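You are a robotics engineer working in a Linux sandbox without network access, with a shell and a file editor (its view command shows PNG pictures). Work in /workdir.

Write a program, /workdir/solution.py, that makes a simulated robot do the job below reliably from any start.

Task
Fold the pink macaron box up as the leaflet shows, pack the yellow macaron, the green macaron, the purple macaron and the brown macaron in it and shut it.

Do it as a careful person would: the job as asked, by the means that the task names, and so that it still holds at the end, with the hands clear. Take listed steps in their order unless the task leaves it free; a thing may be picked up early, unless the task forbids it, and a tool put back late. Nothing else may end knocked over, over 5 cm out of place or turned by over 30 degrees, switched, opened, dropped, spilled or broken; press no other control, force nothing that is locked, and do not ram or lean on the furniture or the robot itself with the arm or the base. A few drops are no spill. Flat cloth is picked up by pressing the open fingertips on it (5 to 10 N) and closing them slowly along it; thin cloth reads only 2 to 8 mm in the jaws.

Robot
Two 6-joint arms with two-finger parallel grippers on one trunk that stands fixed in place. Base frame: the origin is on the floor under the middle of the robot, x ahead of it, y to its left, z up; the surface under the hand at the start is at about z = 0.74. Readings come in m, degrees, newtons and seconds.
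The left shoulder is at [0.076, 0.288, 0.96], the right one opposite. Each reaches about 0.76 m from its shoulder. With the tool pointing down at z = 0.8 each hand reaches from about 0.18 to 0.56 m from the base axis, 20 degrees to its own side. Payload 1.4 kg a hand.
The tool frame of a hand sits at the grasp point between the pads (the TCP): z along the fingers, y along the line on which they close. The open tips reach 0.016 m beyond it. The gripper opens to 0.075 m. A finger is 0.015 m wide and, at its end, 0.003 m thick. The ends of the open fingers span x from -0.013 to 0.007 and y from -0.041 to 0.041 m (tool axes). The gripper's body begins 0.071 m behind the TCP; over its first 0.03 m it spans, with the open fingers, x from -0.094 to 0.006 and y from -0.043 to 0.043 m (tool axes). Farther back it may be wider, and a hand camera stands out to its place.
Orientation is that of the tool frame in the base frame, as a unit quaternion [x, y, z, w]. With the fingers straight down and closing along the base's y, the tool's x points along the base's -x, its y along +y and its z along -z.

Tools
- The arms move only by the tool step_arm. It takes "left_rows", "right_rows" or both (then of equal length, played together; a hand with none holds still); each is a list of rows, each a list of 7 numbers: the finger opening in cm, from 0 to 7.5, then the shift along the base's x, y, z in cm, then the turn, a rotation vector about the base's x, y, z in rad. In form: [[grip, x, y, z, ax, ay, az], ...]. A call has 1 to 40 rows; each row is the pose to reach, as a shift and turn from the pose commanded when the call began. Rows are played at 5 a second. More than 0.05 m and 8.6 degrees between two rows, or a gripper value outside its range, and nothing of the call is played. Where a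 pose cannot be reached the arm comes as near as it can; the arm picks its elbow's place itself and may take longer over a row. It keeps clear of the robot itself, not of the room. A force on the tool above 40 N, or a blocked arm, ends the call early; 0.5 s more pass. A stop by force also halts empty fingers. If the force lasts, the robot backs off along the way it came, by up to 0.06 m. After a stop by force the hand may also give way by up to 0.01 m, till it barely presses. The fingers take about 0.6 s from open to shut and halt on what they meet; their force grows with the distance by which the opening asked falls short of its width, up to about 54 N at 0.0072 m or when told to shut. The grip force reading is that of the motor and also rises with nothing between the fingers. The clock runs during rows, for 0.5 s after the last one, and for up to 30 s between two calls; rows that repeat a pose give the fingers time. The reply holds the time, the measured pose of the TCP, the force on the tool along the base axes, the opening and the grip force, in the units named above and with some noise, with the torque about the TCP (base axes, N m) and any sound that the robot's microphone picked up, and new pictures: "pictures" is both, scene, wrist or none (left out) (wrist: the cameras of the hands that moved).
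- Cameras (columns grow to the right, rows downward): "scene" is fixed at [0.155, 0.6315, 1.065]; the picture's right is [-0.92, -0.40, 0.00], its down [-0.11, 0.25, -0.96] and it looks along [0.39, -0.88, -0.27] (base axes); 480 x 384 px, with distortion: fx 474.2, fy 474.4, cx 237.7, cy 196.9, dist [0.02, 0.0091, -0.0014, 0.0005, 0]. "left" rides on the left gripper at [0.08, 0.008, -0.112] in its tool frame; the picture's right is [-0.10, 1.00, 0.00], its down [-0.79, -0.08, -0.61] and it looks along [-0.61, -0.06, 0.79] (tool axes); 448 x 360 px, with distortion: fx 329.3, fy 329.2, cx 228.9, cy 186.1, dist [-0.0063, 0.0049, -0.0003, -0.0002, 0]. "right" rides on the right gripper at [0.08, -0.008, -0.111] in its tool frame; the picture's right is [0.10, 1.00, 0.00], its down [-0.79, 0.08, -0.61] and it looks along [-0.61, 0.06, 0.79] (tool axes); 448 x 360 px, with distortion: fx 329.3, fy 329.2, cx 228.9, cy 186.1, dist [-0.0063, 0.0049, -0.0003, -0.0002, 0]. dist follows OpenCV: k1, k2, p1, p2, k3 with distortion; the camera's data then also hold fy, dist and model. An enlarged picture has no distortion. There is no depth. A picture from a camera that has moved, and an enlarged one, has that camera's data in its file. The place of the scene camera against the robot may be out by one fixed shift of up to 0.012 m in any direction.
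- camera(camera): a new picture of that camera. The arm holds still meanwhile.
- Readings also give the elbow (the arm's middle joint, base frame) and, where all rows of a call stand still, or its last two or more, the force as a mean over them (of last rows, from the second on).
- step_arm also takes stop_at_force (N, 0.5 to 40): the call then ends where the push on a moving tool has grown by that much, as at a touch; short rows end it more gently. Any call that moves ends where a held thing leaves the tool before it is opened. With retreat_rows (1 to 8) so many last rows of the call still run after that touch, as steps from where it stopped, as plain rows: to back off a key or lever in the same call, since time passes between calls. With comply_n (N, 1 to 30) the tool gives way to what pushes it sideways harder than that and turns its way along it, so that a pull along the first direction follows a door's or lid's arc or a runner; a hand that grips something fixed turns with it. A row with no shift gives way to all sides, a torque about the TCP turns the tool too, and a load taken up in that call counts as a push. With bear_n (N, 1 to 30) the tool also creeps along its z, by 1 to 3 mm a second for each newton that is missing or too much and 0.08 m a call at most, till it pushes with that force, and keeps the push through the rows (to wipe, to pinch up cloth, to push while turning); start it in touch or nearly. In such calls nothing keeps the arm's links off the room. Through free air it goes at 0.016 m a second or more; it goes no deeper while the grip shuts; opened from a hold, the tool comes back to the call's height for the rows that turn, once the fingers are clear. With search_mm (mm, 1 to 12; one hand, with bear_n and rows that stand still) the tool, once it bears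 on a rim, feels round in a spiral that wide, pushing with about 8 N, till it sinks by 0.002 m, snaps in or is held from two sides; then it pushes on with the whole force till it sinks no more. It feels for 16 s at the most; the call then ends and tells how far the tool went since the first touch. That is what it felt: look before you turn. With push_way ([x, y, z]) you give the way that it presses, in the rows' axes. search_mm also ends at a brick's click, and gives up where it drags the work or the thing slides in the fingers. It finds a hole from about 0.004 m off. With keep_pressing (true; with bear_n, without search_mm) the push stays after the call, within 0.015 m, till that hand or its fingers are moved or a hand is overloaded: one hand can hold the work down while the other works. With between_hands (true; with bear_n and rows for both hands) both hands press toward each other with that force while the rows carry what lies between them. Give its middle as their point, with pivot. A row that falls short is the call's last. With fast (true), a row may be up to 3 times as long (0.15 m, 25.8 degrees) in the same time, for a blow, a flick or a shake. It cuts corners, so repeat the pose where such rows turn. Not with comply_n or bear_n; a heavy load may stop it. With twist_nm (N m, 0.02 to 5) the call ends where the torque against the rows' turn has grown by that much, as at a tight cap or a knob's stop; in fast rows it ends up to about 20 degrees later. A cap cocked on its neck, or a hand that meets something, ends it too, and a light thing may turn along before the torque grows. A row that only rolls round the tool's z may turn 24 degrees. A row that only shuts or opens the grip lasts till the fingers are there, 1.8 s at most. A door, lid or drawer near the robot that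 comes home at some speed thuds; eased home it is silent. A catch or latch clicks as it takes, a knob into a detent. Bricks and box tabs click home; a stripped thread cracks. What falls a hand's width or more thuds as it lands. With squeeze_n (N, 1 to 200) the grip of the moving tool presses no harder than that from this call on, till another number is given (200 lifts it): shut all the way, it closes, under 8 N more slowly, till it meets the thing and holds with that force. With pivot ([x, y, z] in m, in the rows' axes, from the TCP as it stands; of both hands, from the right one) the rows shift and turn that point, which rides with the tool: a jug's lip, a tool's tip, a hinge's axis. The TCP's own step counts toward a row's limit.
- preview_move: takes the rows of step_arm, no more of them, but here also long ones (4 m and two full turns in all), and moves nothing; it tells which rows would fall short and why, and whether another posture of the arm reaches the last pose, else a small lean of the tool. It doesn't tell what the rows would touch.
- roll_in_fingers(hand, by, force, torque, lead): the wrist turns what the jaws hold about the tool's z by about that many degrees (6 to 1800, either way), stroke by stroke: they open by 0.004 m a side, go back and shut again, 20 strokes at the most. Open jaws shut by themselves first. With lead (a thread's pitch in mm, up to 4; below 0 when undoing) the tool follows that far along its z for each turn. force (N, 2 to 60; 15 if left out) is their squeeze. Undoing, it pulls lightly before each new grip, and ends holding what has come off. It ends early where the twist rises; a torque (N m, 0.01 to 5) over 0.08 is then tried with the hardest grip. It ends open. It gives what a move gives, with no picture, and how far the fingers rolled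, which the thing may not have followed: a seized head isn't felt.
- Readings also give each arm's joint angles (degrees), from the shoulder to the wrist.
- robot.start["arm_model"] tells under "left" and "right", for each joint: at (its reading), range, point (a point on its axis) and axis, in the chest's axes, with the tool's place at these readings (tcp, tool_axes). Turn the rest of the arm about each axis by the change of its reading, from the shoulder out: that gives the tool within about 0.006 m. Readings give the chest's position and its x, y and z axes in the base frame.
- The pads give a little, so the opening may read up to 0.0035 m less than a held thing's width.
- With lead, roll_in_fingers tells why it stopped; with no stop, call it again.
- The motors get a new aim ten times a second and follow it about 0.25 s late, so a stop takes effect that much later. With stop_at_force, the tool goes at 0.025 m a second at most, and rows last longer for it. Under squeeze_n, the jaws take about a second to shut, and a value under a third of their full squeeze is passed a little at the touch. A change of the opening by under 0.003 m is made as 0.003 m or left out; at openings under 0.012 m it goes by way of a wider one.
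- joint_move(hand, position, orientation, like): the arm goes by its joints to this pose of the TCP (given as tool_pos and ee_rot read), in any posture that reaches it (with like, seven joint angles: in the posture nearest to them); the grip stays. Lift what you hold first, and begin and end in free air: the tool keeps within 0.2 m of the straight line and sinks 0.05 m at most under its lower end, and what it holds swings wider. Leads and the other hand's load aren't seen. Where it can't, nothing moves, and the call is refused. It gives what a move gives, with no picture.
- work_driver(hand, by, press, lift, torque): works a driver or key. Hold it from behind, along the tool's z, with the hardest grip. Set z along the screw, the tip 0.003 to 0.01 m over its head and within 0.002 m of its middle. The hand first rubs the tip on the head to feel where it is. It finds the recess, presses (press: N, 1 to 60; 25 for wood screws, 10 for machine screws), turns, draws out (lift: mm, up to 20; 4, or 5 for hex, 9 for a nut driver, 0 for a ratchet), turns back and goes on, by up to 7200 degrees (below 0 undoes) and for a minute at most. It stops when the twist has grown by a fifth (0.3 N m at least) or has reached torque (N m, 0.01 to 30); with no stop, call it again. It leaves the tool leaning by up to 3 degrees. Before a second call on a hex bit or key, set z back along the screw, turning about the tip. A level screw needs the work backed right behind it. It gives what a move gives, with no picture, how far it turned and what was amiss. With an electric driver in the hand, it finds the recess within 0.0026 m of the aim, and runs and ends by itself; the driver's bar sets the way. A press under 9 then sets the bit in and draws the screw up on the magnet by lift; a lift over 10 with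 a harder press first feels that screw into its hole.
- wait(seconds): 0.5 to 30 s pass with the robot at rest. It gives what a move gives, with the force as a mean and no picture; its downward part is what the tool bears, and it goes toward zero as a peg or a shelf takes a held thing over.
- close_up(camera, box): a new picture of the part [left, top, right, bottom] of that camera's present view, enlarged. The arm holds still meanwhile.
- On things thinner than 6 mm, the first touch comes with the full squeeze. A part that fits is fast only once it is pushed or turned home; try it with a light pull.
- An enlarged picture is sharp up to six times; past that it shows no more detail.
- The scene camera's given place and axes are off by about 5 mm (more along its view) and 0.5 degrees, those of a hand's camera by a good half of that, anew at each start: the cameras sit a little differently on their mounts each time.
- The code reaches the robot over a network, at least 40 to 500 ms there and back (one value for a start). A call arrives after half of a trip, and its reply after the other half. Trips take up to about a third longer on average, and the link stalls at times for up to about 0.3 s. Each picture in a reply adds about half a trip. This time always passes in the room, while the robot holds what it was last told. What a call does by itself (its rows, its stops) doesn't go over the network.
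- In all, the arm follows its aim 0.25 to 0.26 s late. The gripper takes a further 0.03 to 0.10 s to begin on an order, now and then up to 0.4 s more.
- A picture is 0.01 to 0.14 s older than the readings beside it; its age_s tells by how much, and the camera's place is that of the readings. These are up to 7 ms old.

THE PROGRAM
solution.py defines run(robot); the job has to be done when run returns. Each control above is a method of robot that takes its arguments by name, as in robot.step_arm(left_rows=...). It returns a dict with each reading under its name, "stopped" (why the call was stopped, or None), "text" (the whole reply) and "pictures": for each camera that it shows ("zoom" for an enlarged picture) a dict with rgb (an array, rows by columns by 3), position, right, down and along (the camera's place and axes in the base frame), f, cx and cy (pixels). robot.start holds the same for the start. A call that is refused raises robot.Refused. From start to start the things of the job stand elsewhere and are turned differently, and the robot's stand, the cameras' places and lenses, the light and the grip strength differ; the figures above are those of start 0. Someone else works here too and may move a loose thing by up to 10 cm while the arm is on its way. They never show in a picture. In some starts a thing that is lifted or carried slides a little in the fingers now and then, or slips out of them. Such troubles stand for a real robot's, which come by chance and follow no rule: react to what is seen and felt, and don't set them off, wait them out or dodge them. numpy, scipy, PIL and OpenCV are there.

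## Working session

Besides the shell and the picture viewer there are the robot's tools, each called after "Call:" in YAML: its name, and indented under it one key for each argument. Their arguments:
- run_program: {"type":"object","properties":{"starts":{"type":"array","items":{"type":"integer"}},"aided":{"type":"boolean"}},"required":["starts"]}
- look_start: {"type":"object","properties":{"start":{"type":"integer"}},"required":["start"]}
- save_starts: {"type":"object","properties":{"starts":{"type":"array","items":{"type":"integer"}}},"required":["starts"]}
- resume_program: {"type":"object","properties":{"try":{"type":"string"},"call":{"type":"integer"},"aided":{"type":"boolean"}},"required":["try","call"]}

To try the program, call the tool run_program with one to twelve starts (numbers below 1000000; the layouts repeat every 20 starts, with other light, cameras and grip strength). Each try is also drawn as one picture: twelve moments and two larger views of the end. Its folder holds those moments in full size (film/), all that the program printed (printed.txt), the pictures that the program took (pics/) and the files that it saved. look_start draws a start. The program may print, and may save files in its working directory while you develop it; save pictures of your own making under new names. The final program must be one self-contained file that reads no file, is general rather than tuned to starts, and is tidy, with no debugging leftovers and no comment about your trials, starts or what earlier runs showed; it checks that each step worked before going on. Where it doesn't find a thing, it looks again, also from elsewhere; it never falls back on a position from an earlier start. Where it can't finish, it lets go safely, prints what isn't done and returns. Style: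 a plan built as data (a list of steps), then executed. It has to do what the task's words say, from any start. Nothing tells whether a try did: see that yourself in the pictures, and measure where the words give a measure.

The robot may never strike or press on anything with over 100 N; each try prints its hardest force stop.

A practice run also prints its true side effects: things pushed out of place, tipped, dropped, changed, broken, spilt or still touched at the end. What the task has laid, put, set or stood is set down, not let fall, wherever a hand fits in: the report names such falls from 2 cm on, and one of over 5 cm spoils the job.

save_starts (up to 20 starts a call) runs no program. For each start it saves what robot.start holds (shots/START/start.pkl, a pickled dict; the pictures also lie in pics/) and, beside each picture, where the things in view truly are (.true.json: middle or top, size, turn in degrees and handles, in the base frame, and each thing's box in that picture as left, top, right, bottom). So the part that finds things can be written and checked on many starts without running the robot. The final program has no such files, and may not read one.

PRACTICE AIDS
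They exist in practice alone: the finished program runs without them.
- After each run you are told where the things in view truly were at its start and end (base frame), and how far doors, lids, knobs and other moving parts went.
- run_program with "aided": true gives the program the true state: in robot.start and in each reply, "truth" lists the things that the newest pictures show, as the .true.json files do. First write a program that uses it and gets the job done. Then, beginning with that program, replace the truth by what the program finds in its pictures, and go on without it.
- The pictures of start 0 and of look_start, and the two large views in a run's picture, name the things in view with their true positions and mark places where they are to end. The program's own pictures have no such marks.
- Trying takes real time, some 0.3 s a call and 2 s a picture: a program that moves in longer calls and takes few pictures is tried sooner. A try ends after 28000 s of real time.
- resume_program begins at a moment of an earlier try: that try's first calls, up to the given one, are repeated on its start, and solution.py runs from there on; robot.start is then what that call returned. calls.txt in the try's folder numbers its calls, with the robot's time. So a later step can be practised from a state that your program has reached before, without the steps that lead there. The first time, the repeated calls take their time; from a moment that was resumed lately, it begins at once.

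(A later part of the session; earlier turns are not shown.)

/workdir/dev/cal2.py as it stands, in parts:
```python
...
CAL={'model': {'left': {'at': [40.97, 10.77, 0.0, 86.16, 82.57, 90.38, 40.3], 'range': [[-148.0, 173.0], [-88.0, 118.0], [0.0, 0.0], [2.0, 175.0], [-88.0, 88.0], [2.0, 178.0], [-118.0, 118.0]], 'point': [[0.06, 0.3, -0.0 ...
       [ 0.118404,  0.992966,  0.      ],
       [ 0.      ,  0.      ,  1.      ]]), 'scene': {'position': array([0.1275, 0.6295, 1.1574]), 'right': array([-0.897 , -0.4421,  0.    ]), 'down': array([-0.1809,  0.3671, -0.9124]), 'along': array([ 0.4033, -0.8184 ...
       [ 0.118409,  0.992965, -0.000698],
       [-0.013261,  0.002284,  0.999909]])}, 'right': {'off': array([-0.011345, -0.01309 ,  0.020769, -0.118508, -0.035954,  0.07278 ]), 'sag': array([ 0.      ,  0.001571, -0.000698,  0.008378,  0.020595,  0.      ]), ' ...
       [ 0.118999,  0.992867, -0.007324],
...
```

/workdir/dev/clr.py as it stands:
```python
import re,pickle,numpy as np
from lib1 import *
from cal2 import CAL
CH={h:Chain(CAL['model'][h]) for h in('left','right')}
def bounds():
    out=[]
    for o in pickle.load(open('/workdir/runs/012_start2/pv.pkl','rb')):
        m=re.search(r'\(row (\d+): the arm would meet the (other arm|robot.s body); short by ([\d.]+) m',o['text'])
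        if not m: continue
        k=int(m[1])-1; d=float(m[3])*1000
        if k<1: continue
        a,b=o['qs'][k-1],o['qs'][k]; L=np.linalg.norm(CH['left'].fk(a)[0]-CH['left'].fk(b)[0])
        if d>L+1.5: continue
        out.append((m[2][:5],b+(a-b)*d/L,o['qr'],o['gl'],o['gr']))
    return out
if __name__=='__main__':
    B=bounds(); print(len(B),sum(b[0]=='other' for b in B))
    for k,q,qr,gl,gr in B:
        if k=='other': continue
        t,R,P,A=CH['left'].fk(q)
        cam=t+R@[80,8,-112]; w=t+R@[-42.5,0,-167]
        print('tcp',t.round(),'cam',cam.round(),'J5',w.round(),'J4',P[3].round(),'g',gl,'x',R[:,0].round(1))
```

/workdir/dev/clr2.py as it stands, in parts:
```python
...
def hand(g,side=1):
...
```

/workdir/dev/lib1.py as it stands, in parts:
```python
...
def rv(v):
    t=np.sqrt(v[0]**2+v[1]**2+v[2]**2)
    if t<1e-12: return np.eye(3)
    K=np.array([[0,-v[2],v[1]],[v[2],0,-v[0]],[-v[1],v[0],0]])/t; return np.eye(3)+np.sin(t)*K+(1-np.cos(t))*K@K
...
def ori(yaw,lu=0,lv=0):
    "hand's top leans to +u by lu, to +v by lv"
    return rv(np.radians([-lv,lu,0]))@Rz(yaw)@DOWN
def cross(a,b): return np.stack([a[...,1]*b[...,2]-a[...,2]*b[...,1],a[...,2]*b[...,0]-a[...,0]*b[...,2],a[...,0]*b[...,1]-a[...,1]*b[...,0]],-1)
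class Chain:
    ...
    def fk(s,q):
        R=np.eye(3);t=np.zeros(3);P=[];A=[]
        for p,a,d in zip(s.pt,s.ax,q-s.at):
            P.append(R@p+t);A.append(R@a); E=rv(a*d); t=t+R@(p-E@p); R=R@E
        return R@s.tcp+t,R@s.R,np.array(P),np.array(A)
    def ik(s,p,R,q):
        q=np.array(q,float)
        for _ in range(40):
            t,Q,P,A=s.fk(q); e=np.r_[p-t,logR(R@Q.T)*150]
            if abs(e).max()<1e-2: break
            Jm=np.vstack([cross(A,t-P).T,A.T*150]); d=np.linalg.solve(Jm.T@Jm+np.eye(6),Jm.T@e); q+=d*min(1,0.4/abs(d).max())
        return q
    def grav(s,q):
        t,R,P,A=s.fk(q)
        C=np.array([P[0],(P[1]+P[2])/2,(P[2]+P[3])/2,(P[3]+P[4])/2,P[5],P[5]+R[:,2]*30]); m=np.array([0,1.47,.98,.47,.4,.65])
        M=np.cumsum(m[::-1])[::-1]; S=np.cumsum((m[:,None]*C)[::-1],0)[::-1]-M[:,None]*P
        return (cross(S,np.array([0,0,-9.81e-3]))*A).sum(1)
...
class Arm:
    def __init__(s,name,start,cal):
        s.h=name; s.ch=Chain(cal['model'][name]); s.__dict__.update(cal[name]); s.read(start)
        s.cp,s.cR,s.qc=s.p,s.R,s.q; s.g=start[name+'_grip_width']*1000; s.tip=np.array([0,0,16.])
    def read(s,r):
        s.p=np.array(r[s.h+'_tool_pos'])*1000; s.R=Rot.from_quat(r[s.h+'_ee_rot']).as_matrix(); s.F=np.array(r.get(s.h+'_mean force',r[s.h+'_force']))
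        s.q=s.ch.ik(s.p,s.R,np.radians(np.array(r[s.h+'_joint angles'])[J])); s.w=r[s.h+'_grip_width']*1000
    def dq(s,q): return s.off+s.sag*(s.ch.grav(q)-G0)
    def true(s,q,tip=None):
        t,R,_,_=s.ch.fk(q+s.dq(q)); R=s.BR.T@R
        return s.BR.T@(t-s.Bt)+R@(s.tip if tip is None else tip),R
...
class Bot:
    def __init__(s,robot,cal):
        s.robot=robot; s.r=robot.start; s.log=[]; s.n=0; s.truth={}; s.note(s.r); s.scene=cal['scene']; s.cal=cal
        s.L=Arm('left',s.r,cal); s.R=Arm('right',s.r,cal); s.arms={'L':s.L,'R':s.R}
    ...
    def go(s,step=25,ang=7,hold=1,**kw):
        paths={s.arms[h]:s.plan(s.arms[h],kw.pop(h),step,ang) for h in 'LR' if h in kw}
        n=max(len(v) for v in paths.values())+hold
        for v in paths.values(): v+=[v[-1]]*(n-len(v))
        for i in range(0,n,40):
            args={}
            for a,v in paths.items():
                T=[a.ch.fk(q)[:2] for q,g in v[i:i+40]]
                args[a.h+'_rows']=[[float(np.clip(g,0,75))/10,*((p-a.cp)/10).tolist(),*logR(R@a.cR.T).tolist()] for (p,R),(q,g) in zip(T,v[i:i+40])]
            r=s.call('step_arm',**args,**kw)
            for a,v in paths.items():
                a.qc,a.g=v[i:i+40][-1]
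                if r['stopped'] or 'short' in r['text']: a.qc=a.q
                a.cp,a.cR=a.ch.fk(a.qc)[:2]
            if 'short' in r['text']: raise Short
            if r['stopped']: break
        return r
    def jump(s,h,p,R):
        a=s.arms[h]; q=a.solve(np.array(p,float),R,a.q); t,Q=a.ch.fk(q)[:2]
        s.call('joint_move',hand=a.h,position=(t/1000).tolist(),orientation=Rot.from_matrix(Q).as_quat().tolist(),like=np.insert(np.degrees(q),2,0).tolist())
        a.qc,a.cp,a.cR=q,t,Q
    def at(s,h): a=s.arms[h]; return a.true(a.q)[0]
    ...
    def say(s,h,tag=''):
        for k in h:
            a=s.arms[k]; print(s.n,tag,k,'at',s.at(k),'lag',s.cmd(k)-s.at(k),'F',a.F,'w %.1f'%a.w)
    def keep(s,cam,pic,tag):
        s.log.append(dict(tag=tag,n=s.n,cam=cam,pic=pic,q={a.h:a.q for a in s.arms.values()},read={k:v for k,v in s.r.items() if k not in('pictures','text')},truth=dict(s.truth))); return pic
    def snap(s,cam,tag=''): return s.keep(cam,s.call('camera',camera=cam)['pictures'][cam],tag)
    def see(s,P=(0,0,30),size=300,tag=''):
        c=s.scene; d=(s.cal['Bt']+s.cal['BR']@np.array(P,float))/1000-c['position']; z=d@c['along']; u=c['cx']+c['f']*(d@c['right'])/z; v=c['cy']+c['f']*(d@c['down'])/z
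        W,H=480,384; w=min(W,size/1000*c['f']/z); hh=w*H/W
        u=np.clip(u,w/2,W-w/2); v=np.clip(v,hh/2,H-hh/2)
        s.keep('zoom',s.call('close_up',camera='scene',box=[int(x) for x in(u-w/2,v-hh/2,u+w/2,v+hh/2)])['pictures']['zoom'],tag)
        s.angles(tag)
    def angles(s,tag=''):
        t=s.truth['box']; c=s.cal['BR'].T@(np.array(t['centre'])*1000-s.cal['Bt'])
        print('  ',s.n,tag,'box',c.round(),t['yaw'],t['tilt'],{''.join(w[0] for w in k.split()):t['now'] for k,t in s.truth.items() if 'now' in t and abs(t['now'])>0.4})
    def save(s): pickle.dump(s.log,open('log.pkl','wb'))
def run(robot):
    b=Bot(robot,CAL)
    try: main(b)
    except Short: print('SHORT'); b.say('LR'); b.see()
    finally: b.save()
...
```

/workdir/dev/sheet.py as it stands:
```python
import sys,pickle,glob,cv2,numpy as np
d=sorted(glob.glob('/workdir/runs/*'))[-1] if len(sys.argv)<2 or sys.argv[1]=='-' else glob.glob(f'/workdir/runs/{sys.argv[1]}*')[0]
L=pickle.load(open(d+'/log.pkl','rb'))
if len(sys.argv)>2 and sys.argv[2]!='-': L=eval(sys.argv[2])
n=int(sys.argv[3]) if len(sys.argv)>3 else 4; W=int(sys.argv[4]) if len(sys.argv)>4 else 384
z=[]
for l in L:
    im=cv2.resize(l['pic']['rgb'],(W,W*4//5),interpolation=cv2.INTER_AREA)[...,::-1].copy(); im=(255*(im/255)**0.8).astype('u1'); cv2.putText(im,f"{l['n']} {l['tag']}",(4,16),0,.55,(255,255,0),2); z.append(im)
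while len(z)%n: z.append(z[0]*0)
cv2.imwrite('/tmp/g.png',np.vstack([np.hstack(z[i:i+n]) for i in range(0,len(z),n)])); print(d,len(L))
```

View /tmp/g.png

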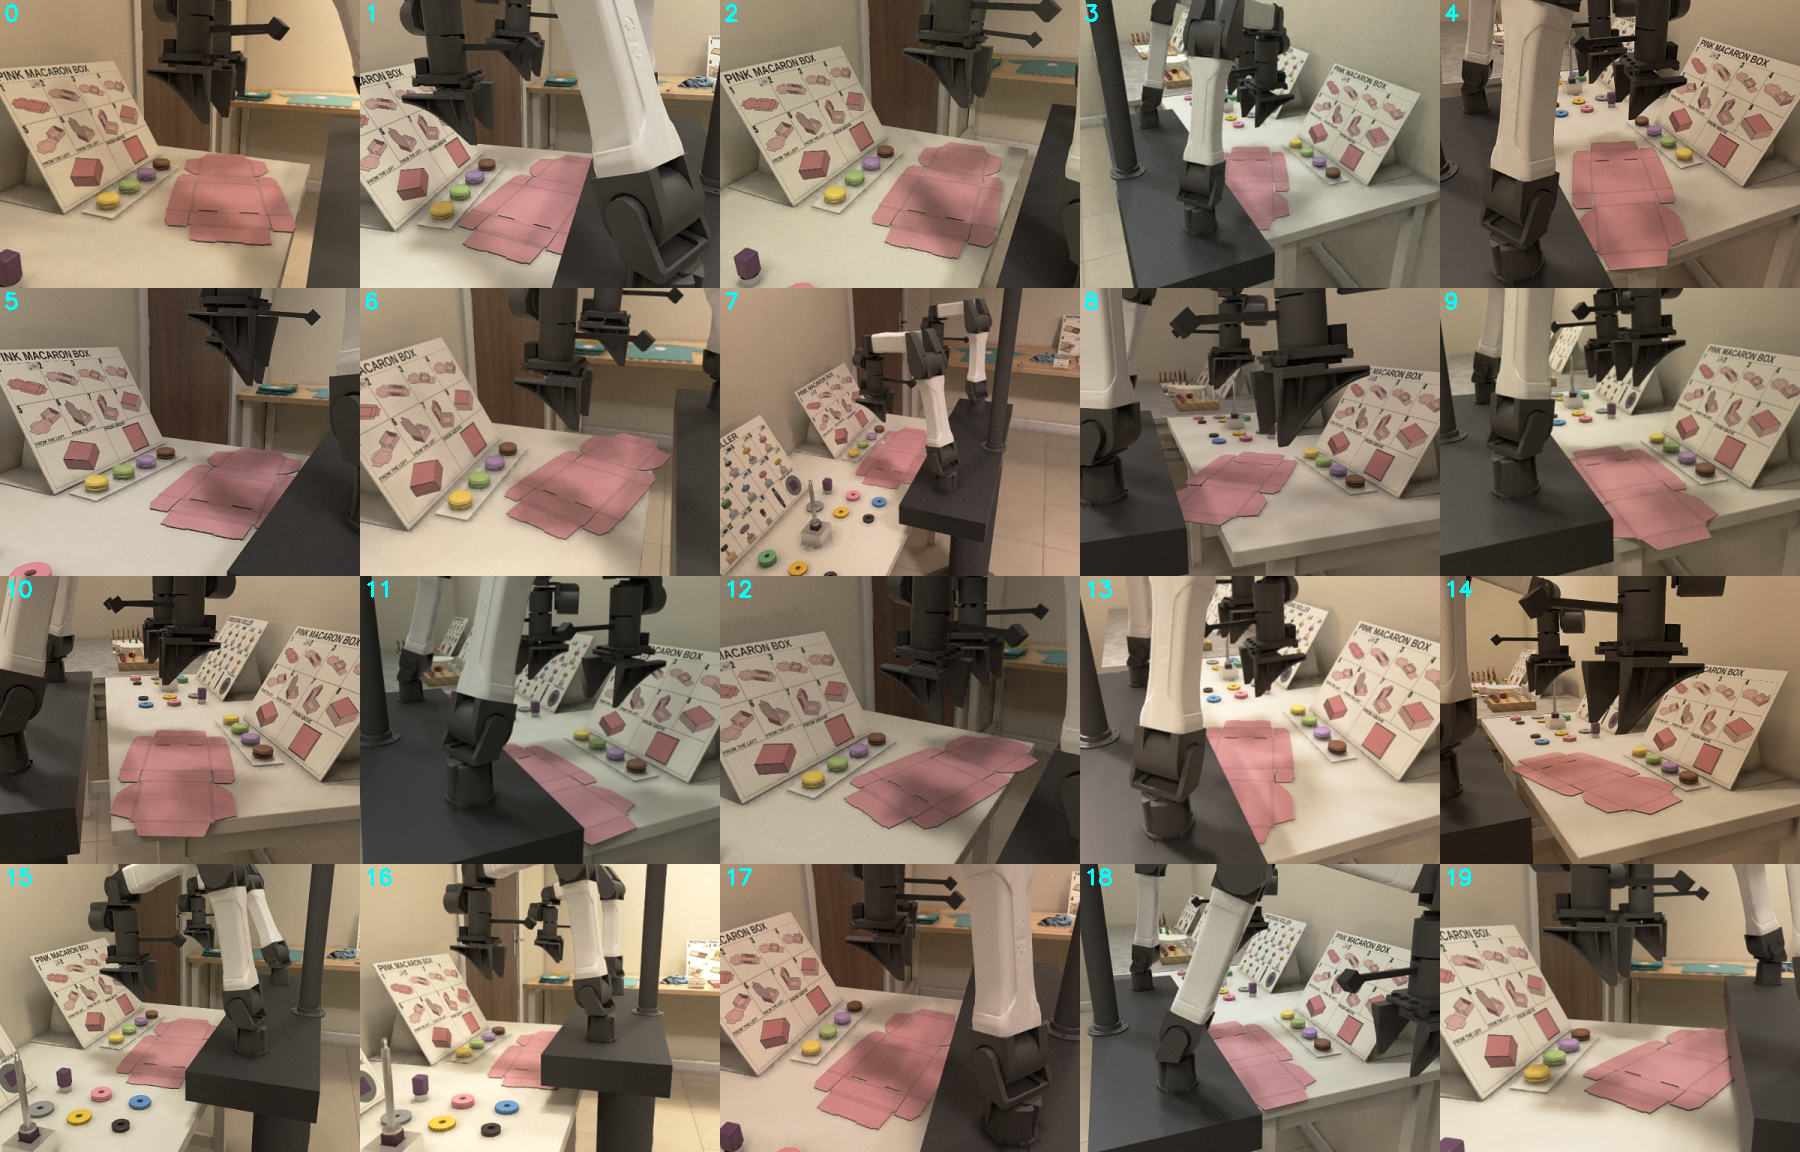

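```bash
cd /workdir/dev
python3 - <<'E'
s=open('lib1.py').read()
# log of command vs reading
s=s.replace("            if 'short' in r['text']: raise Short","            s.hist.append({a.h:dict(qc=a.qc,q=a.q,F=a.F,M=r[a.h+'_moment'],path=[x[0] for x in paths[a][i:i+40]] if a in paths else None) for a in s.arms.values()})\n            if 'short' in r['text']: raise Short")
s=s.replace("s.log=[]; s.n=0;","s.log=[]; s.hist=[]; s.n=0;")
s=s.replace("pickle.dump(s.log,open('log.pkl','wb'))","pickle.dump(s.log,open('log.pkl','wb')); pickle.dump(s.hist,open('hist.pkl','wb'))")
open('lib1.py','w').write(s)
E
cat > dry.py <<'E'
"kinematic dry run of ../solution.py: joint limits and clearances"
import sys,pickle,numpy as np,importlib.util,os,io,contextlib
from scipy.spatial import cKDTree
from scipy.spatial.transform import Rotation as Rot
sys.path.insert(0,'/workdir/dev'); from clr2 import hand
import lib1; from lib1 import Chain,rv,J
from cal2 import CAL
st=pickle.load(open('/workdir/shots/2/start.pkl','rb'))
import json,glob
T=[t for f in sorted(glob.glob('/workdir/shots/2/pics/*.true.json')) for t in json.load(open(f))['things']]
class Fake:
    class Refused(Exception): pass
    def __init__(s):
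        s.start=dict(st,truth=T); s.ch={h:Chain(st['arm_model'][h]) for h in('left','right')}; s.q={}; s.g={}; s.n=0
        for h,c in s.ch.items(): s.q[h]=c.ik(np.array(st[h+'_tool_pos'])*1000,Rot.from_quat(st[h+'_ee_rot']).as_matrix(),c.at); s.g[h]=75
    def reply(s):
        r=dict(text='',stopped=None,pictures={k:st['pictures']['scene'] for k in('scene','zoom','left','right')},truth=T)
        for h,c in s.ch.items():
            t,R=c.fk(s.q[h])[:2]; r.update({h+'_tool_pos':t/1000,h+'_ee_rot':Rot.from_matrix(R).as_quat(),h+'_force':[0,0,0],h+'_moment':[0,0,0],h+'_joint angles':np.insert(np.degrees(s.q[h]),2,0),h+'_grip_width':s.g[h]/1000,h+'_grasp_force':0})
        return r
    def check(s):
        C={};Lk={};o=dict()
        for h,c in s.ch.items():
            k=CAL[h]; q=s.q[h]; t,R,P,A=c.fk(q); pts=hand(s.g[h],1 if h=='left' else -1); X=np.vstack(list(pts.values()))
            W=X@R.T+t; o['plat']=min(o.get('plat',999),np.hypot(np.maximum(W[:,0]-146,0),np.maximum(W[:,2]-844,0)).min()-20)
            l=[P[2],P[3],t+R@[-42.5,0,-167],t+R@[-42.5,0,-131]]; Lk[h]=np.vstack([a+(b-a)*np.linspace(0,1,12)[:,None] for a,b in zip(l,l[1:])])
            t,R=c.fk(q+k['off']+k['sag']*(c.grav(q)-lib1.G0))[:2]; C[h]=((X@R.T+t)-k['Bt'])@k['BR']
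            o['low']=min(o.get('low',999),C[h][len(pts['finger']):,2].min()-15)
            o['lim']=min(o.get('lim',999),np.degrees(np.minimum(q-c.lim[:,0],c.lim[:,1]-q)).min()); o['elbow']=min(o.get('elbow',999),160-np.degrees(q[2]))
        o['hands']=cKDTree(C['left']).query(C['right'])[0].min()-8; o['links']=np.linalg.norm(Lk['left'][:,None]-Lk['right'],axis=2).min()-135
        return o
    def step_arm(s,**kw):
        s.n+=1; T0={h:c.fk(s.q[h])[:2] for h,c in s.ch.items()}; n=max(len(kw.get(h+'_rows',[])) for h in s.ch); w={}
        for i in range(n):
            for h,c in s.ch.items():
                if h+'_rows' in kw:
                    r=np.array(kw[h+'_rows'][i]); s.q[h]=c.ik(T0[h][0]+r[1:4]*10,rv(r[4:])@T0[h][1],s.q[h]); s.g[h]=r[0]*10
            if i%2==0 or i==n-1:
                for k,v in s.check().items(): w[k]=min(w.get(k,999),v)
        w={k:int(v) for k,v in w.items() if v<5}
        if w: print('call',s.n,w,file=sys.stderr)
        return s.reply()
    def joint_move(s,hand,position,orientation,like): s.n+=1; s.q[hand]=np.radians(np.array(like)[J]); return s.reply()
    def __getattr__(s,k):
        def f(**kw): s.n+=1; return s.reply()
        return f
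sp=importlib.util.spec_from_file_location('sol','/workdir/solution.py'); m=importlib.util.module_from_spec(sp); sp.loader.exec_module(m)
os.chdir('/tmp'); f=Fake()
with contextlib.redirect_stdout(io.StringIO()) as o: m.run(f)
print('calls',f.n); print('\n'.join(l for l in o.getvalue().split('\n') if 'LIMIT' in l))
E
cat > e5.py <<'E'
def side(b,s,V=52,lean=6,top=170):
    a=b.L; O=ori(-90,s*lean,0)
    a.tip=np.array([0,s*37.5,16]); assert (O@a.tip)[0]*s>0
    b.go(L=[((s*128,V,70),O,75)]); b.go(L=[((s*128,V,8),)],step=12)
    for z in (3,1,-1): b.go(L=[((s*128,V,z),)],step=2,hold=1); b.say('L','down')
    z0=b.at('L')[2]
    b.go(L=[((s*108,V,z0+.3),)],step=3,hold=2); b.say('L','in'); b.see((s*100,V,10),200,'in')
    def arc(r,a,g=75): t=np.radians(a); return ((s*(71.5+r*np.cos(t)),V,z0+r*np.sin(t)),O,g)
    for t in (15,30,60,90): b.go(L=[arc(37,x) for x in np.arange(t-(15 if t<40 else 30),t+1,5)[1:]],step=4); b.say('L'); b.angles(f'a{t}')
    b.see((s*70,V,20),250,'90')
    for t in (120,150,top): b.go(L=[arc(37,t-10,40),arc(37,t,40)],step=6); b.say('L'); b.angles(f'a{t}')
    b.see((s*50,V,20),250,'top')
    b.go(L=[arc(40,t,40) for t in range(160,60,-15)]+[((s*95,V,70),O,40)],step=10); b.see((0,0,20),350,'rel')
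def main(b):
    b.jump('L',(60,120,150),ori(-90)); b.jump('R',(0,-130,150),ori(0))
    b.go(R=[((-18,-58,25),ori(0,0,-25),0)])
    for z in (8,4,1,-2,-4): b.go(R=[((-18,-58,z),)],step=3,hold=1); b.say('R')
    b.see()
    side(b,1)
    b.go(R=[((-18,-58,15),),((0,-58,15),)],step=6); b.go(R=[((0,-58,-4),)],step=3); b.say('R')
    side(b,-1)
E
cat cal2.py lib1.py e5.py > ../solution.py; OMP_NUM_THREADS=1 python3 dry.py
```

```text
calls 47
call 23 {'links': 4}
call 24 {'links': 1}
call 26 {'links': 3}
call 31 {'plat': -2}
call 32 {'plat': -2}
call 33 {'plat': -2}
call 34 {'plat': -2}
call 35 {'plat': 0}
```

```bash
cd /workdir/dev && sed -i 's/    side(b,-1)/    side(b,-1,lean=2)/' e5.py && cat cal2.py lib1.py e5.py > ../solution.py; OMP_NUM_THREADS=1 python3 dry.py
```

```text
calls 47
call 23 {'links': 4}
call 24 {'links': 1}
call 26 {'links': 3}
call 31 {'plat': 3}
call 32 {'plat': 3}
call 33 {'plat': 3}
call 34 {'plat': 3}
```

Call:
run_program:
  starts: [2]
  aided: true

```text
start 2: the program ran to its end; ended at 74 s after 47 calls; force stops 0; side effects: mac box is still touched; picture: runs/013_start2/film.png
truly, at the start (base frame, m): pink macaron box middle [0.332, -0.008, 0.741], turned -173.0 degrees; macaron middle [0.535, 0.101, 0.757], turned 91.0 degrees; pink macaron box inside top [0.332, -0.009, 0.743], turned -173.0 degrees; macaron middle [0.537, 0.021, 0.757], turned 131.0 degrees; macaron middle [0.538, -0.059, 0.757], turned 171.0 degrees; macaron middle [0.54, -0.139, 0.757], turned -149.0 degrees; pink macaron box back wall middle [0.343, -0.108, 0.741], turned to -0.0 degrees (shut 90.0, open 0.0); pink macaron box right back ear middle [0.249, -0.118, 0.741], turned to 0.0 degrees (shut 90.0, open 0.0); pink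 macaron box lid middle [0.355, -0.203, 0.741], turned to 0.0 degrees (shut 90.0, open 0.0); pink macaron box right lid wing middle [0.27, -0.216, 0.741], turned to 0.0 degrees (shut 90.0, open 0.0); pink macaron box right side middle [0.237, -0.019, 0.741], turned to -0.0 degrees (shut 90.0, open 0.0); pink macaron box left back ear middle [0.438, -0.096, 0.741], turned to 0.0 degrees (shut 90.0, open 0.0); pink macaron box left lid wing middle [0.44, -0.196, 0.741], turned to 0.0 degrees (shut 90.0, open 0.0); pink macaron box right front ear middle [0.225, 0.083, 0.741], turned to -0.0 degrees (shut 90.0, open 0.0); pink macaron box left side middle [0.427, 0.003, 0.741], turned to -0.0 degrees (shut 90.0, open 0.0); pink macaron box front wall middle [0.32, 0.092, 0.741], turned to -0.0 degrees (shut 90.0, open 0.0)
truly, at the end (base frame, m): pink macaron box middle [0.333, 0.0, 0.741], turned -175.0 degrees; macaron middle [0.535, 0.101, 0.757], turned 91.0 degrees; pink macaron box inside top [0.334, -0.001, 0.743], turned -175.0 degrees; macaron middle [0.537, 0.021, 0.757], turned 131.0 degrees; macaron middle [0.538, -0.059, 0.757], turned 171.0 degrees; macaron middle [0.54, -0.139, 0.757], turned -149.0 degrees; pink macaron box back wall middle [0.342, -0.1, 0.741], turned to 0.1 degrees (shut 90.0, open 0.0); pink macaron box right side middle [0.238, -0.008, 0.742], turned to 0.0 degrees (shut 90.0, open 0.0); pink macaron box left back ear middle [0.437, -0.091, 0.742], turned to 0.0 degrees (shut 90.0, open 0.0); pink macaron box right back ear middle [0.247, -0.108, 0.742], turned to 0.1 degrees (shut 90.0, open 0.0); pink macaron box right front ear middle [0.229, 0.094, 0.742], turned to -0.0 degrees (shut 90.0, open 0.0); pink macaron box front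 wall middle [0.325, 0.101, 0.742], turned to 0.0 degrees (shut 90.0, open 0.0); pink macaron box left side middle [0.429, 0.009, 0.742], turned to 1.3 degrees (shut 90.0, open 0.0); pink macaron box wall top middle [0.322, 0.128, 0.742], turned to -0.0 degrees (shut 90.0, open 0.0); pink macaron box lid middle [0.35, -0.195, 0.742], turned to -0.1 degrees (shut 90.0, open 0.0); pink macaron box inner wall middle [0.32, 0.155, 0.742], turned to -0.0 degrees (shut 90.0, open 0.0)
truly, parts that move: pink macaron box back wall turns from 90 (shut) to 0 (open) degrees: -0 at the start, -0 to 0.1 on the way, 0.1 at the end; pink macaron box right back ear turns from 90 (shut) to 0 (open) degrees: 0 at the start, 0 to 0.1 on the way, 0.1 at the end; pink macaron box lid turns from 90 (shut) to 0 (open) degrees: 0 at the start, -0.1 to 0 on the way, -0.1 at the end; pink macaron box right lid wing turns from 90 (shut) to 0 (open) degrees: 0 at the start, 0 to 0 on the way, -0 at the end; pink macaron box right side turns from 90 (shut) to 0 (open) degrees: -0 at the start, -0 to 0.1 on the way, 0 at the end; pink macaron box left back ear turns from 90 (shut) to 0 (open) degrees: 0 at the start, 0 to 0 on the way, 0 at the end; pink macaron box left lid wing turns from 90 (shut) to 0 (open) degrees: 0 at the start, 0 to 0 on the way, -0 at the end; pink macaron box right front ear turns from 90 (shut) to 0 (open) degrees: -0 at the start, -0 to -0 on the way, -0 at the end
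  0.4] w 75.0
   16 in box [-1.  4.  1.] -173.0 0 {}
17  L at [109.1  51.9   8.6] lag [-1.8  0.1  3.2] F [ 4.9 -2.9 -2.9] w 75.0
   17 a15 box [-2.  4.  1.] -173.0 0 {'ls': 1.4}
18  L at [106.   51.1  18.2] lag [-2.5  0.9  2.5] F [ 5.4 -3.5 -1.9] w 75.0
   18 a30 box [-2.  4.  1.] -173.0 0 {'ls': 1.4}
19  L at [92.3 51.2 31.7] lag [-2.3  0.8  2.6] F [ 6.1 -3.6 -2.6] w 75.0
   19 a60 box [-2.  4.  1.] -173.0 0 {'ls': 1.4}
20  L at [71.4 53.9 37.3] lag [ 0.1 -1.9  1.9] F [ 4.7 -3.  -0.8] w 75.0
   20 a90 box [-2.  4.  1.] -173.0 0 {'ls': 1.4}
   21 90 box [-2.  4.  1.] -173.0 0 {'ls': 1.4}
22  L at [53.1 54.5 32.6] lag [-0.1 -2.5  1.6] F [ 4.8 -3.3 -2.6] w 40.0
   22 a120 box [-1.  5.  1.] -173.0 0 {'ls': 1.4}
23  L at [40.  54.3 19.8] lag [-0.5 -2.3  0.9] F [ 4.  -2.4 -0.9] w 40.0
   23 a150 box [-1.  5.  1.] -173.0 0 {'ls': 1.4}
24  L at [36.1 53.  11.3] lag [-1.  -1.  -2.7] F [-0.3  0.7  2. ] w 40.0
   24 a170 box [-1.  5.  1.] -173.0 0 {'ls': 1.3}
   25 top box [-1.  5.  1.] -173.0 0 {'ls': 1.3}
   27 rel box [-1.  5.  1.] -173.0 0 {'ls': 1.3}
29  R at [ -2.5 -55.8   2.4] lag [ 2.5 -2.2 -6.4] F [-1.1 -3.3 10.8] w 0.0
32 down L at [-128.7   52.2    4.9] lag [ 0.7 -0.2 -1.9] F [-0.1  0.5  2.2] w 75.0
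33 down L at [-128.9   52.     3.5] lag [ 0.9  0.  -2.4] F [0.1 0.5 2.6] w 75.0
34 down L at [-128.5   52.5    2.7] lag [ 0.5 -0.5 -3.7] F [-0.5  0.7  5.7] w 75.0
35 in L at [-114.2   52.5    5. ] lag [ 6.2 -0.5 -2. ] F [-4.9  3.3  1.3] w 75.0
   36 in box [2. 8. 1.] -175.0 0 {'ls': 1.3}
37  L at [-108.5   52.     9.7] lag [ 1.3 -0.   2.6] F [-0.3 -0.8 -3.4] w 75.0
   37 a15 box [2. 8. 1.] -175.0 0 {'ls': 1.3}
38  L at [-104.8   50.7   19.4] lag [1.3 1.4 1.8] F [-0.5 -0.3 -2.6] w 75.0
   38 a30 box [2. 8. 1.] -175.0 0 {'ls': 1.3}
39  L at [-91.5  51.2  33.3] lag [1.5 0.8 1.4] F [-0.3 -1.9 -2.7] w 75.0
   39 a60 box [2. 8. 1.] -175.0 0 {'ls': 1.3}
40  L at [-72.5  49.1  40.7] lag [ 1.  3. -1.] F [-3.4  3.9  0.2] w 75.0
   40 a90 box [2. 8. 1.] -175.0 0 {'ls': 1.3}
   41 90 box [2. 8. 1.] -175.0 0 {'ls': 1.3}
42  L at [-53.5  49.4  35.9] lag [ 0.5  2.6 -1.1] F [-3.2  3.8  0.3] w 40.3
   42 a120 box [2. 8. 1.] -175.0 0 {'ls': 1.3}
43  L at [-42.4  52.9  23.3] lag [ 3.  -0.9 -2. ] F [-3.7  2.9  1.5] w 40.3
   43 a150 box [2. 8. 1.] -175.0 0 {'ls': 1.3}
44  L at [-37.8  52.7  10. ] lag [ 2.7 -0.7 -0.9] F [-3.2  2.9  1.6] w 40.3
   44 a170 box [2. 8. 1.] -175.0 0 {'ls': 1.3}
   45 top box [2. 8. 1.] -175.0 0 {'ls': 1.3}
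   47 rel box [2. 8. 1.] -175.0 0 {'ls': 1.3}
```

```bash
cd /workdir/dev && head -24 ../runs/013_start2/printed.txt; python3 sheet.py - 'L[:1]+L[1:2]+L[4:6]' 2 640
```

```text
4  R at [-18.2 -60.4   8.5] lag [ 0.2  2.4 -0.5] F [-0.7 -0.5  1.3] w 0.0
5  R at [-18.1 -60.1   4.9] lag [ 0.1  2.1 -0.9] F [-0.3 -0.7  2.2] w 0.0
6  R at [-18.6 -59.6   3. ] lag [ 0.6  1.6 -2. ] F [-3.2 -1.6  5.3] w 0.0
7  R at [-19.4 -58.4   2.7] lag [ 1.4  0.4 -4.7] F [-0.4 -3.4  8.9] w 0.0
8  R at [-19.3 -57.3   2.4] lag [ 1.3 -0.7 -6.4] F [-0.9 -4.1 12.4] w 0.0
   9  box [-1.  3.  1.] -173.0 0 {}
12 down L at [129.4  52.3   5.5] lag [-1.4 -0.3 -2.5] F [-0.2  0.7  1.5] w 75.0
13 down L at [129.   53.2   3.9] lag [-1.  -1.2 -2.9] F [-2.9  3.3  1.8] w 75.0
14 down L at [129.   53.4   2.2] lag [-1.  -1.4 -3.2] F [-2.1  2.5  3.5] w 75.0
15 in L at [117.3  52.4   2.8] lag [-9.3 -0.4 -0.3] F [ 7.3 -3.   0.4] w 75.0
   16 in box [-1.  4.  1.] -173.0 0 {}
17  L at [109.1  51.9   8.6] lag [-1.8  0.1  3.2] F [ 4.9 -2.9 -2.9] w 75.0
   17 a15 box [-2.  4.  1.] -173.0 0 {'ls': 1.4}
18  L at [106.   51.1  18.2] lag [-2.5  0.9  2.5] F [ 5.4 -3.5 -1.9] w 75.0
   18 a30 box [-2.  4.  1.] -173.0 0 {'ls': 1.4}
19  L at [92.3 51.2 31.7] lag [-2.3  0.8  2.6] F [ 6.1 -3.6 -2.6] w 75.0
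   19 a60 box [-2.  4.  1.] -173.0 0 {'ls': 1.4}
20  L at [71.4 53.9 37.3] lag [ 0.1 -1.9  1.9] F [ 4.7 -3.  -0.8] w 75.0
   20 a90 box [-2.  4.  1.] -173.0 0 {'ls': 1.4}
   21 90 box [-2.  4.  1.] -173.0 0 {'ls': 1.4}
22  L at [53.1 54.5 32.6] lag [-0.1 -2.5  1.6] F [ 4.8 -3.3 -2.6] w 40.0
   22 a120 box [-1.  5.  1.] -173.0 0 {'ls': 1.4}
23  L at [40.  54.3 19.8] lag [-0.5 -2.3  0.9] F [ 4.  -2.4 -0.9] w 40.0
   23 a150 box [-1.  5.  1.] -173.0 0 {'ls': 1.4}
/workdir/runs/013_start2 4
```

View /tmp/g.png

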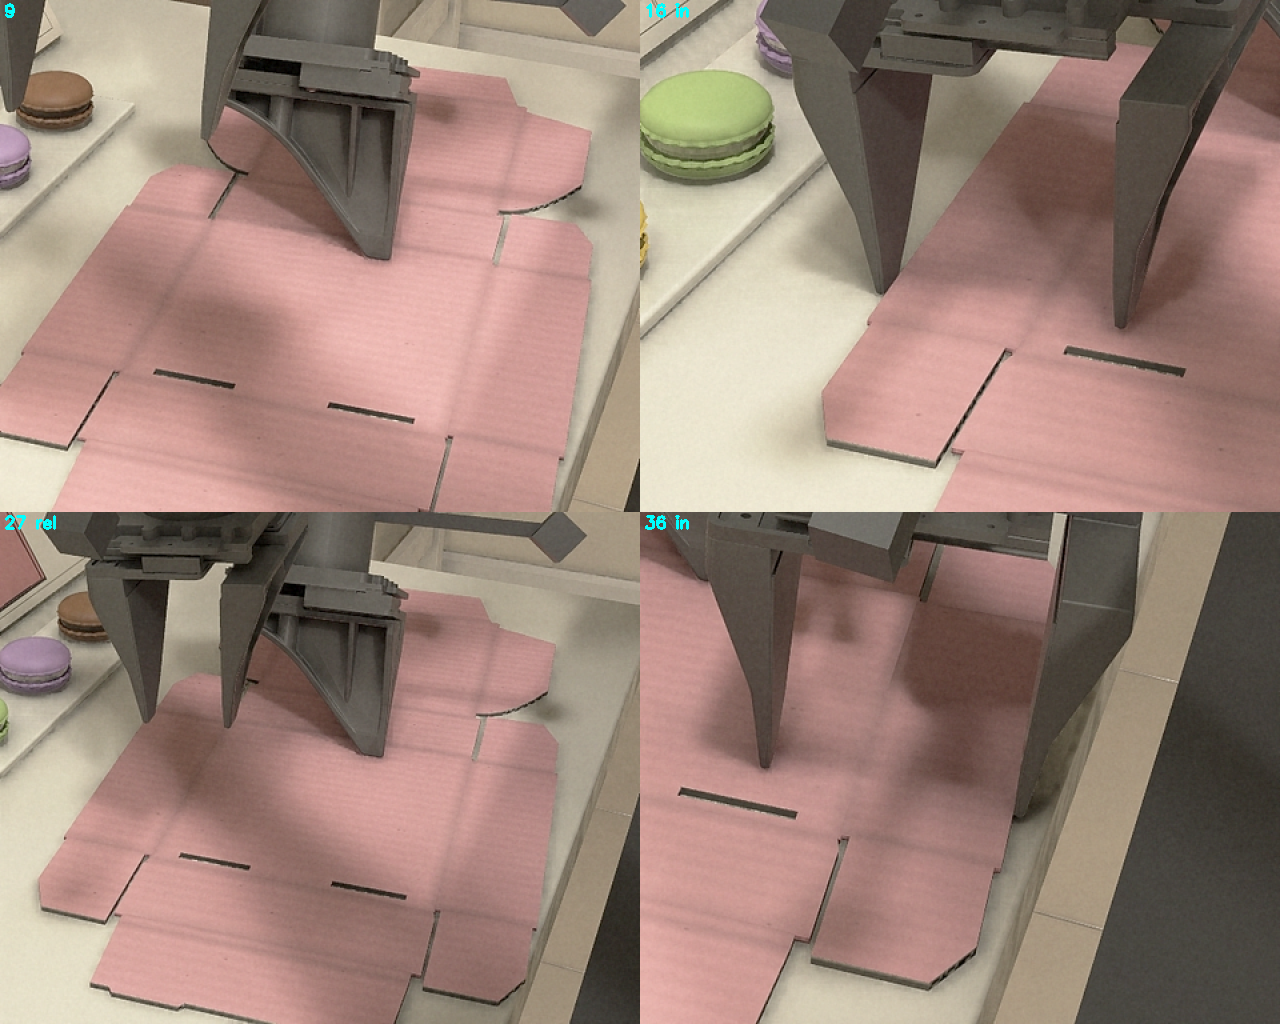

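```bash
cd /workdir/dev && ls ../runs/013_start2; cat > idk.py <<'E'
import sys,glob
from lib1 import *
from cal2 import CAL
np.set_printoptions(precision=2)
H=sum([pickle.load(open(f,'rb')) for f in sorted(glob.glob('/workdir/runs/*/hist.pkl'))],[])
for h in('left','right'):
    c=Chain(CAL['model'][h]); E=[];T=[];D=[]
    for x in H:
        x=x[h]; t,R,P,A=c.fk(x['q']); tau=cross(A,t-P)@x['F']/1000+A@x['M']
        E.append(np.degrees(x['qc']-x['q']));T.append(-tau)
        p=x['path']; d=np.zeros(6)
        if p is not None:
            p=np.array(p); d=np.degrees(p[-1]-p[max(0,len(p)-4)])
        D.append(d)
    E,T,D=map(np.array,(E,T,D))
    for j in range(6):
        k=np.polyfit(E[:,j],T[:,j],1); print(h,j,'Nm/rad %.1f off %.2f rms %.3f'%(k[0]*57.3,k[1],np.std(T[:,j]-np.polyval(k,E[:,j]))),'lag range',E[:,j].min().round(2),E[:,j].max().round(2))
    if h=='left':
        for e,d in zip(E[3:],D[3:]): print(e,d)
E
python3 idk.py
```

```text
calls.txt
film
film.png
hist.pkl
log.pkl
pics
printed.txt
solution.py
left 0 Nm/rad 11.2 off 0.02 rms 0.293 lag range -0.13 0.27
left 1 Nm/rad 40.4 off 0.04 rms 0.626 lag range -0.56 0.57
left 2 Nm/rad 30.1 off 0.16 rms 1.206 lag range -0.69 0.32
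left 3 Nm/rad 43.0 off 0.14 rms 0.888 lag range -0.78 1.67
left 4 Nm/rad 15.7 off -0.01 rms 0.110 lag range -1.83 1.21
left 5 Nm/rad 7.8 off 0.02 rms 0.117 lag range -0.99 0.94
[-0.05  0.09 -0.12 -0.2  -0.44 -0.52] [0. 0. 0. 0. 0. 0.]
[-0.04  0.1  -0.14 -0.2  -0.44 -0.51] [0. 0. 0. 0. 0. 0.]
[-0.04  0.1  -0.14 -0.2  -0.44 -0.51] [0. 0. 0. 0. 0. 0.]
[ 0.25  0.52 -0.69  0.88 -0.44  0.88] [  0.83  10.95 -12.42   3.19  -1.71   0.71]
[ 0.13  0.4   0.09 -0.47 -0.38  0.79] [ 0.02  1.97  1.19 -3.16 -0.    0.02]
[-0.    0.24  0.08 -0.29 -0.37  0.66] [ 0.    0.34  0.14 -0.49 -0.    0.  ]
[ 0.05  0.48 -0.28 -0.16 -0.36  0.55] [0. 0. 0. 0. 0. 0.]
[ 0.07  0.54 -0.33 -0.17 -0.36  0.57] [0. 0. 0. 0. 0. 0.]
[ 0.13  0.12 -0.39  1.67 -1.83  0.94] [ 0.25 -0.52  0.88 -0.39 -0.02  0.25]
[-0.06 -0.21 -0.45  0.97 -0.5   0.59] [ 0.09 -0.86  0.07  0.78 -0.01  0.09]
[-0.07 -0.38  0.06  0.66 -0.5   0.41] [ 0.24 -1.04  0.54  0.48 -0.02  0.24]
[-0.08 -0.39  0.03  0.6  -0.53  0.56] [ 0.49 -1.18  1.29 -0.15 -0.04  0.49]
[-0.05 -0.2  -0.24  0.   -0.45  0.62] [ 0.63 -0.98  1.66 -0.73 -0.05  0.63]
[ 0.07 -0.33  0.05 -0.35 -0.34  0.51] [ 0.61 -0.48  1.57 -1.14 -0.05  0.61]
[ 0.09 -0.31  0.2  -0.48 -0.35  0.45] [ 0.41  0.16  1.1  -1.3  -0.03  0.41]
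[ 0.02  0.3   0.07 -0.5  -0.38  0.43] [ 0.19  0.57  0.62 -1.21 -0.01  0.19]
[ 0.1  -0.56  0.18  0.4  -0.04 -0.54] [-0.47 -0.39 -2.91  3.34  0.04 -0.47]
[ 0.12 -0.5   0.17  0.35 -0.04 -0.52] [0. 0. 0. 0. 0. 0.]
[ 0.1  -0.54  0.32  0.25 -0.04 -0.54] [0. 0. 0. 0. 0. 0.]
[ 0.21 -0.26  0.18 -0.56  0.56  0.87] [ 8.1  -5.2   8.36 -4.38  2.38  8.1 ]
[ 0.18  0.23  0.15 -0.56  0.51  0.67] [ 0.04  3.04  0.94 -3.98  0.    0.04]
[ 0.12  0.18  0.18 -0.54  0.51  0.45] [ 0.01  0.52  0.11 -0.63  0.    0.01]
[ 0.06  0.35  0.08 -0.5   0.47  0.39] [0. 0. 0. 0. 0. 0.]
[ 0.09  0.57  0.08 -0.75  0.37  0.42] [0. 0. 0. 0. 0. 0.]
[-0.1   0.37 -0.27 -0.63  1.21 -0.99] [-0.41  0.11 -0.38  0.26 -0.   -0.41]
[ 0.15 -0.41 -0.1   0.35  0.51 -0.41] [-0.17 -0.86 -0.38  1.24 -0.   -0.17]
[ 0.04 -0.41  0.15  0.19  0.48 -0.52] [-0.4  -0.63 -0.62  1.24 -0.   -0.4 ]
[ 0.07 -0.28  0.03  0.12  0.5  -0.5 ] [-0.73 -0.06 -0.95  0.99 -0.01 -0.73]
[-0.07  0.09  0.21  0.05  0.41 -0.64] [-0.84  0.51 -1.02  0.49 -0.01 -0.84]
[-0.13  0.11  0.21  0.01  0.1  -0.77] [-0.73  0.9  -0.82 -0.1  -0.01 -0.73]
[-0.12  0.22  0.03 -0.78  0.13 -0.76] [-0.44  1.04 -0.41 -0.64 -0.   -0.44]
[-0.07  0.24 -0.27 -0.28  0.22 -0.71] [-0.19  0.98 -0.06 -0.93 -0.   -0.19]
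[ 0.27 -0.09 -0.38  0.67  0.32  0.76] [ 0.65 -2.12 -0.55  2.69  0.01  0.65]
right 0 Nm/rad 233.1 off -0.18 rms 0.275 lag range 0.05 0.3
right 1 Nm/rad 263.2 off 0.44 rms 0.762 lag range 0.19 0.73
right 2 Nm/rad 345.5 off -0.37 rms 0.469 lag range -0.07 0.28
right 3 Nm/rad 3.4 off -0.49 rms 0.261 lag range -1.33 0.27
right 4 Nm/rad 9.1 off 0.18 rms 0.093 lag range -0.61 1.98
right 5 Nm/rad 3.9 off -0.01 rms 0.026 lag range -0.36 0.65
```

```bash
cd /workdir/dev && cat > e6.py <<'E'
def main(b):
    rng=np.random.default_rng(1)
    b.jump('L',(0,120,100),ori(-60)); b.jump('R',(0,-200,100),ori(0))
    for i in range(30):
        b.go(L=[(np.array([0,120,70])+rng.uniform(-30,30,3),ori(-60+rng.uniform(-10,10),*rng.uniform(-6,6,2)),0)],R=[(np.array([0,-200,70])+rng.uniform(-30,30,3),ori(rng.uniform(-10,10),*rng.uniform(-6,6,2)),0)],step=8,ang=2,hold=3)
    for k,(yl,yr) in enumerate(((-90,0),(0,90))):
        b.go(L=[((0,140,30),ori(yl,0,10))],R=[((0,-200,30),ori(yr,0,-10))])
        for d in [(0,0,z) for z in(6,3,1,-1,-3,-5,-7)]+[(8,0,-7),(-8,0,-7),(0,8,-7),(0,-8,-7),(0,0,-7)]+[(0,0,z) for z in(-4,-1,2,5,8)]:
            b.go(L=[(np.array([0,140,0])+d,)],R=[(np.array([0,-200,0])+d,)],step=3,hold=3); b.say('LR')
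E
sed -i "s/M=r\[a.h+'_moment'\]/M=r.get(a.h+'_mean moment',r[a.h+'_moment']),keys=list(r)/" lib1.py
cat cal2.py lib1.py e6.py > ../solution.py; OMP_NUM_THREADS=1 python3 dry.py
```

```text
calls 68
```

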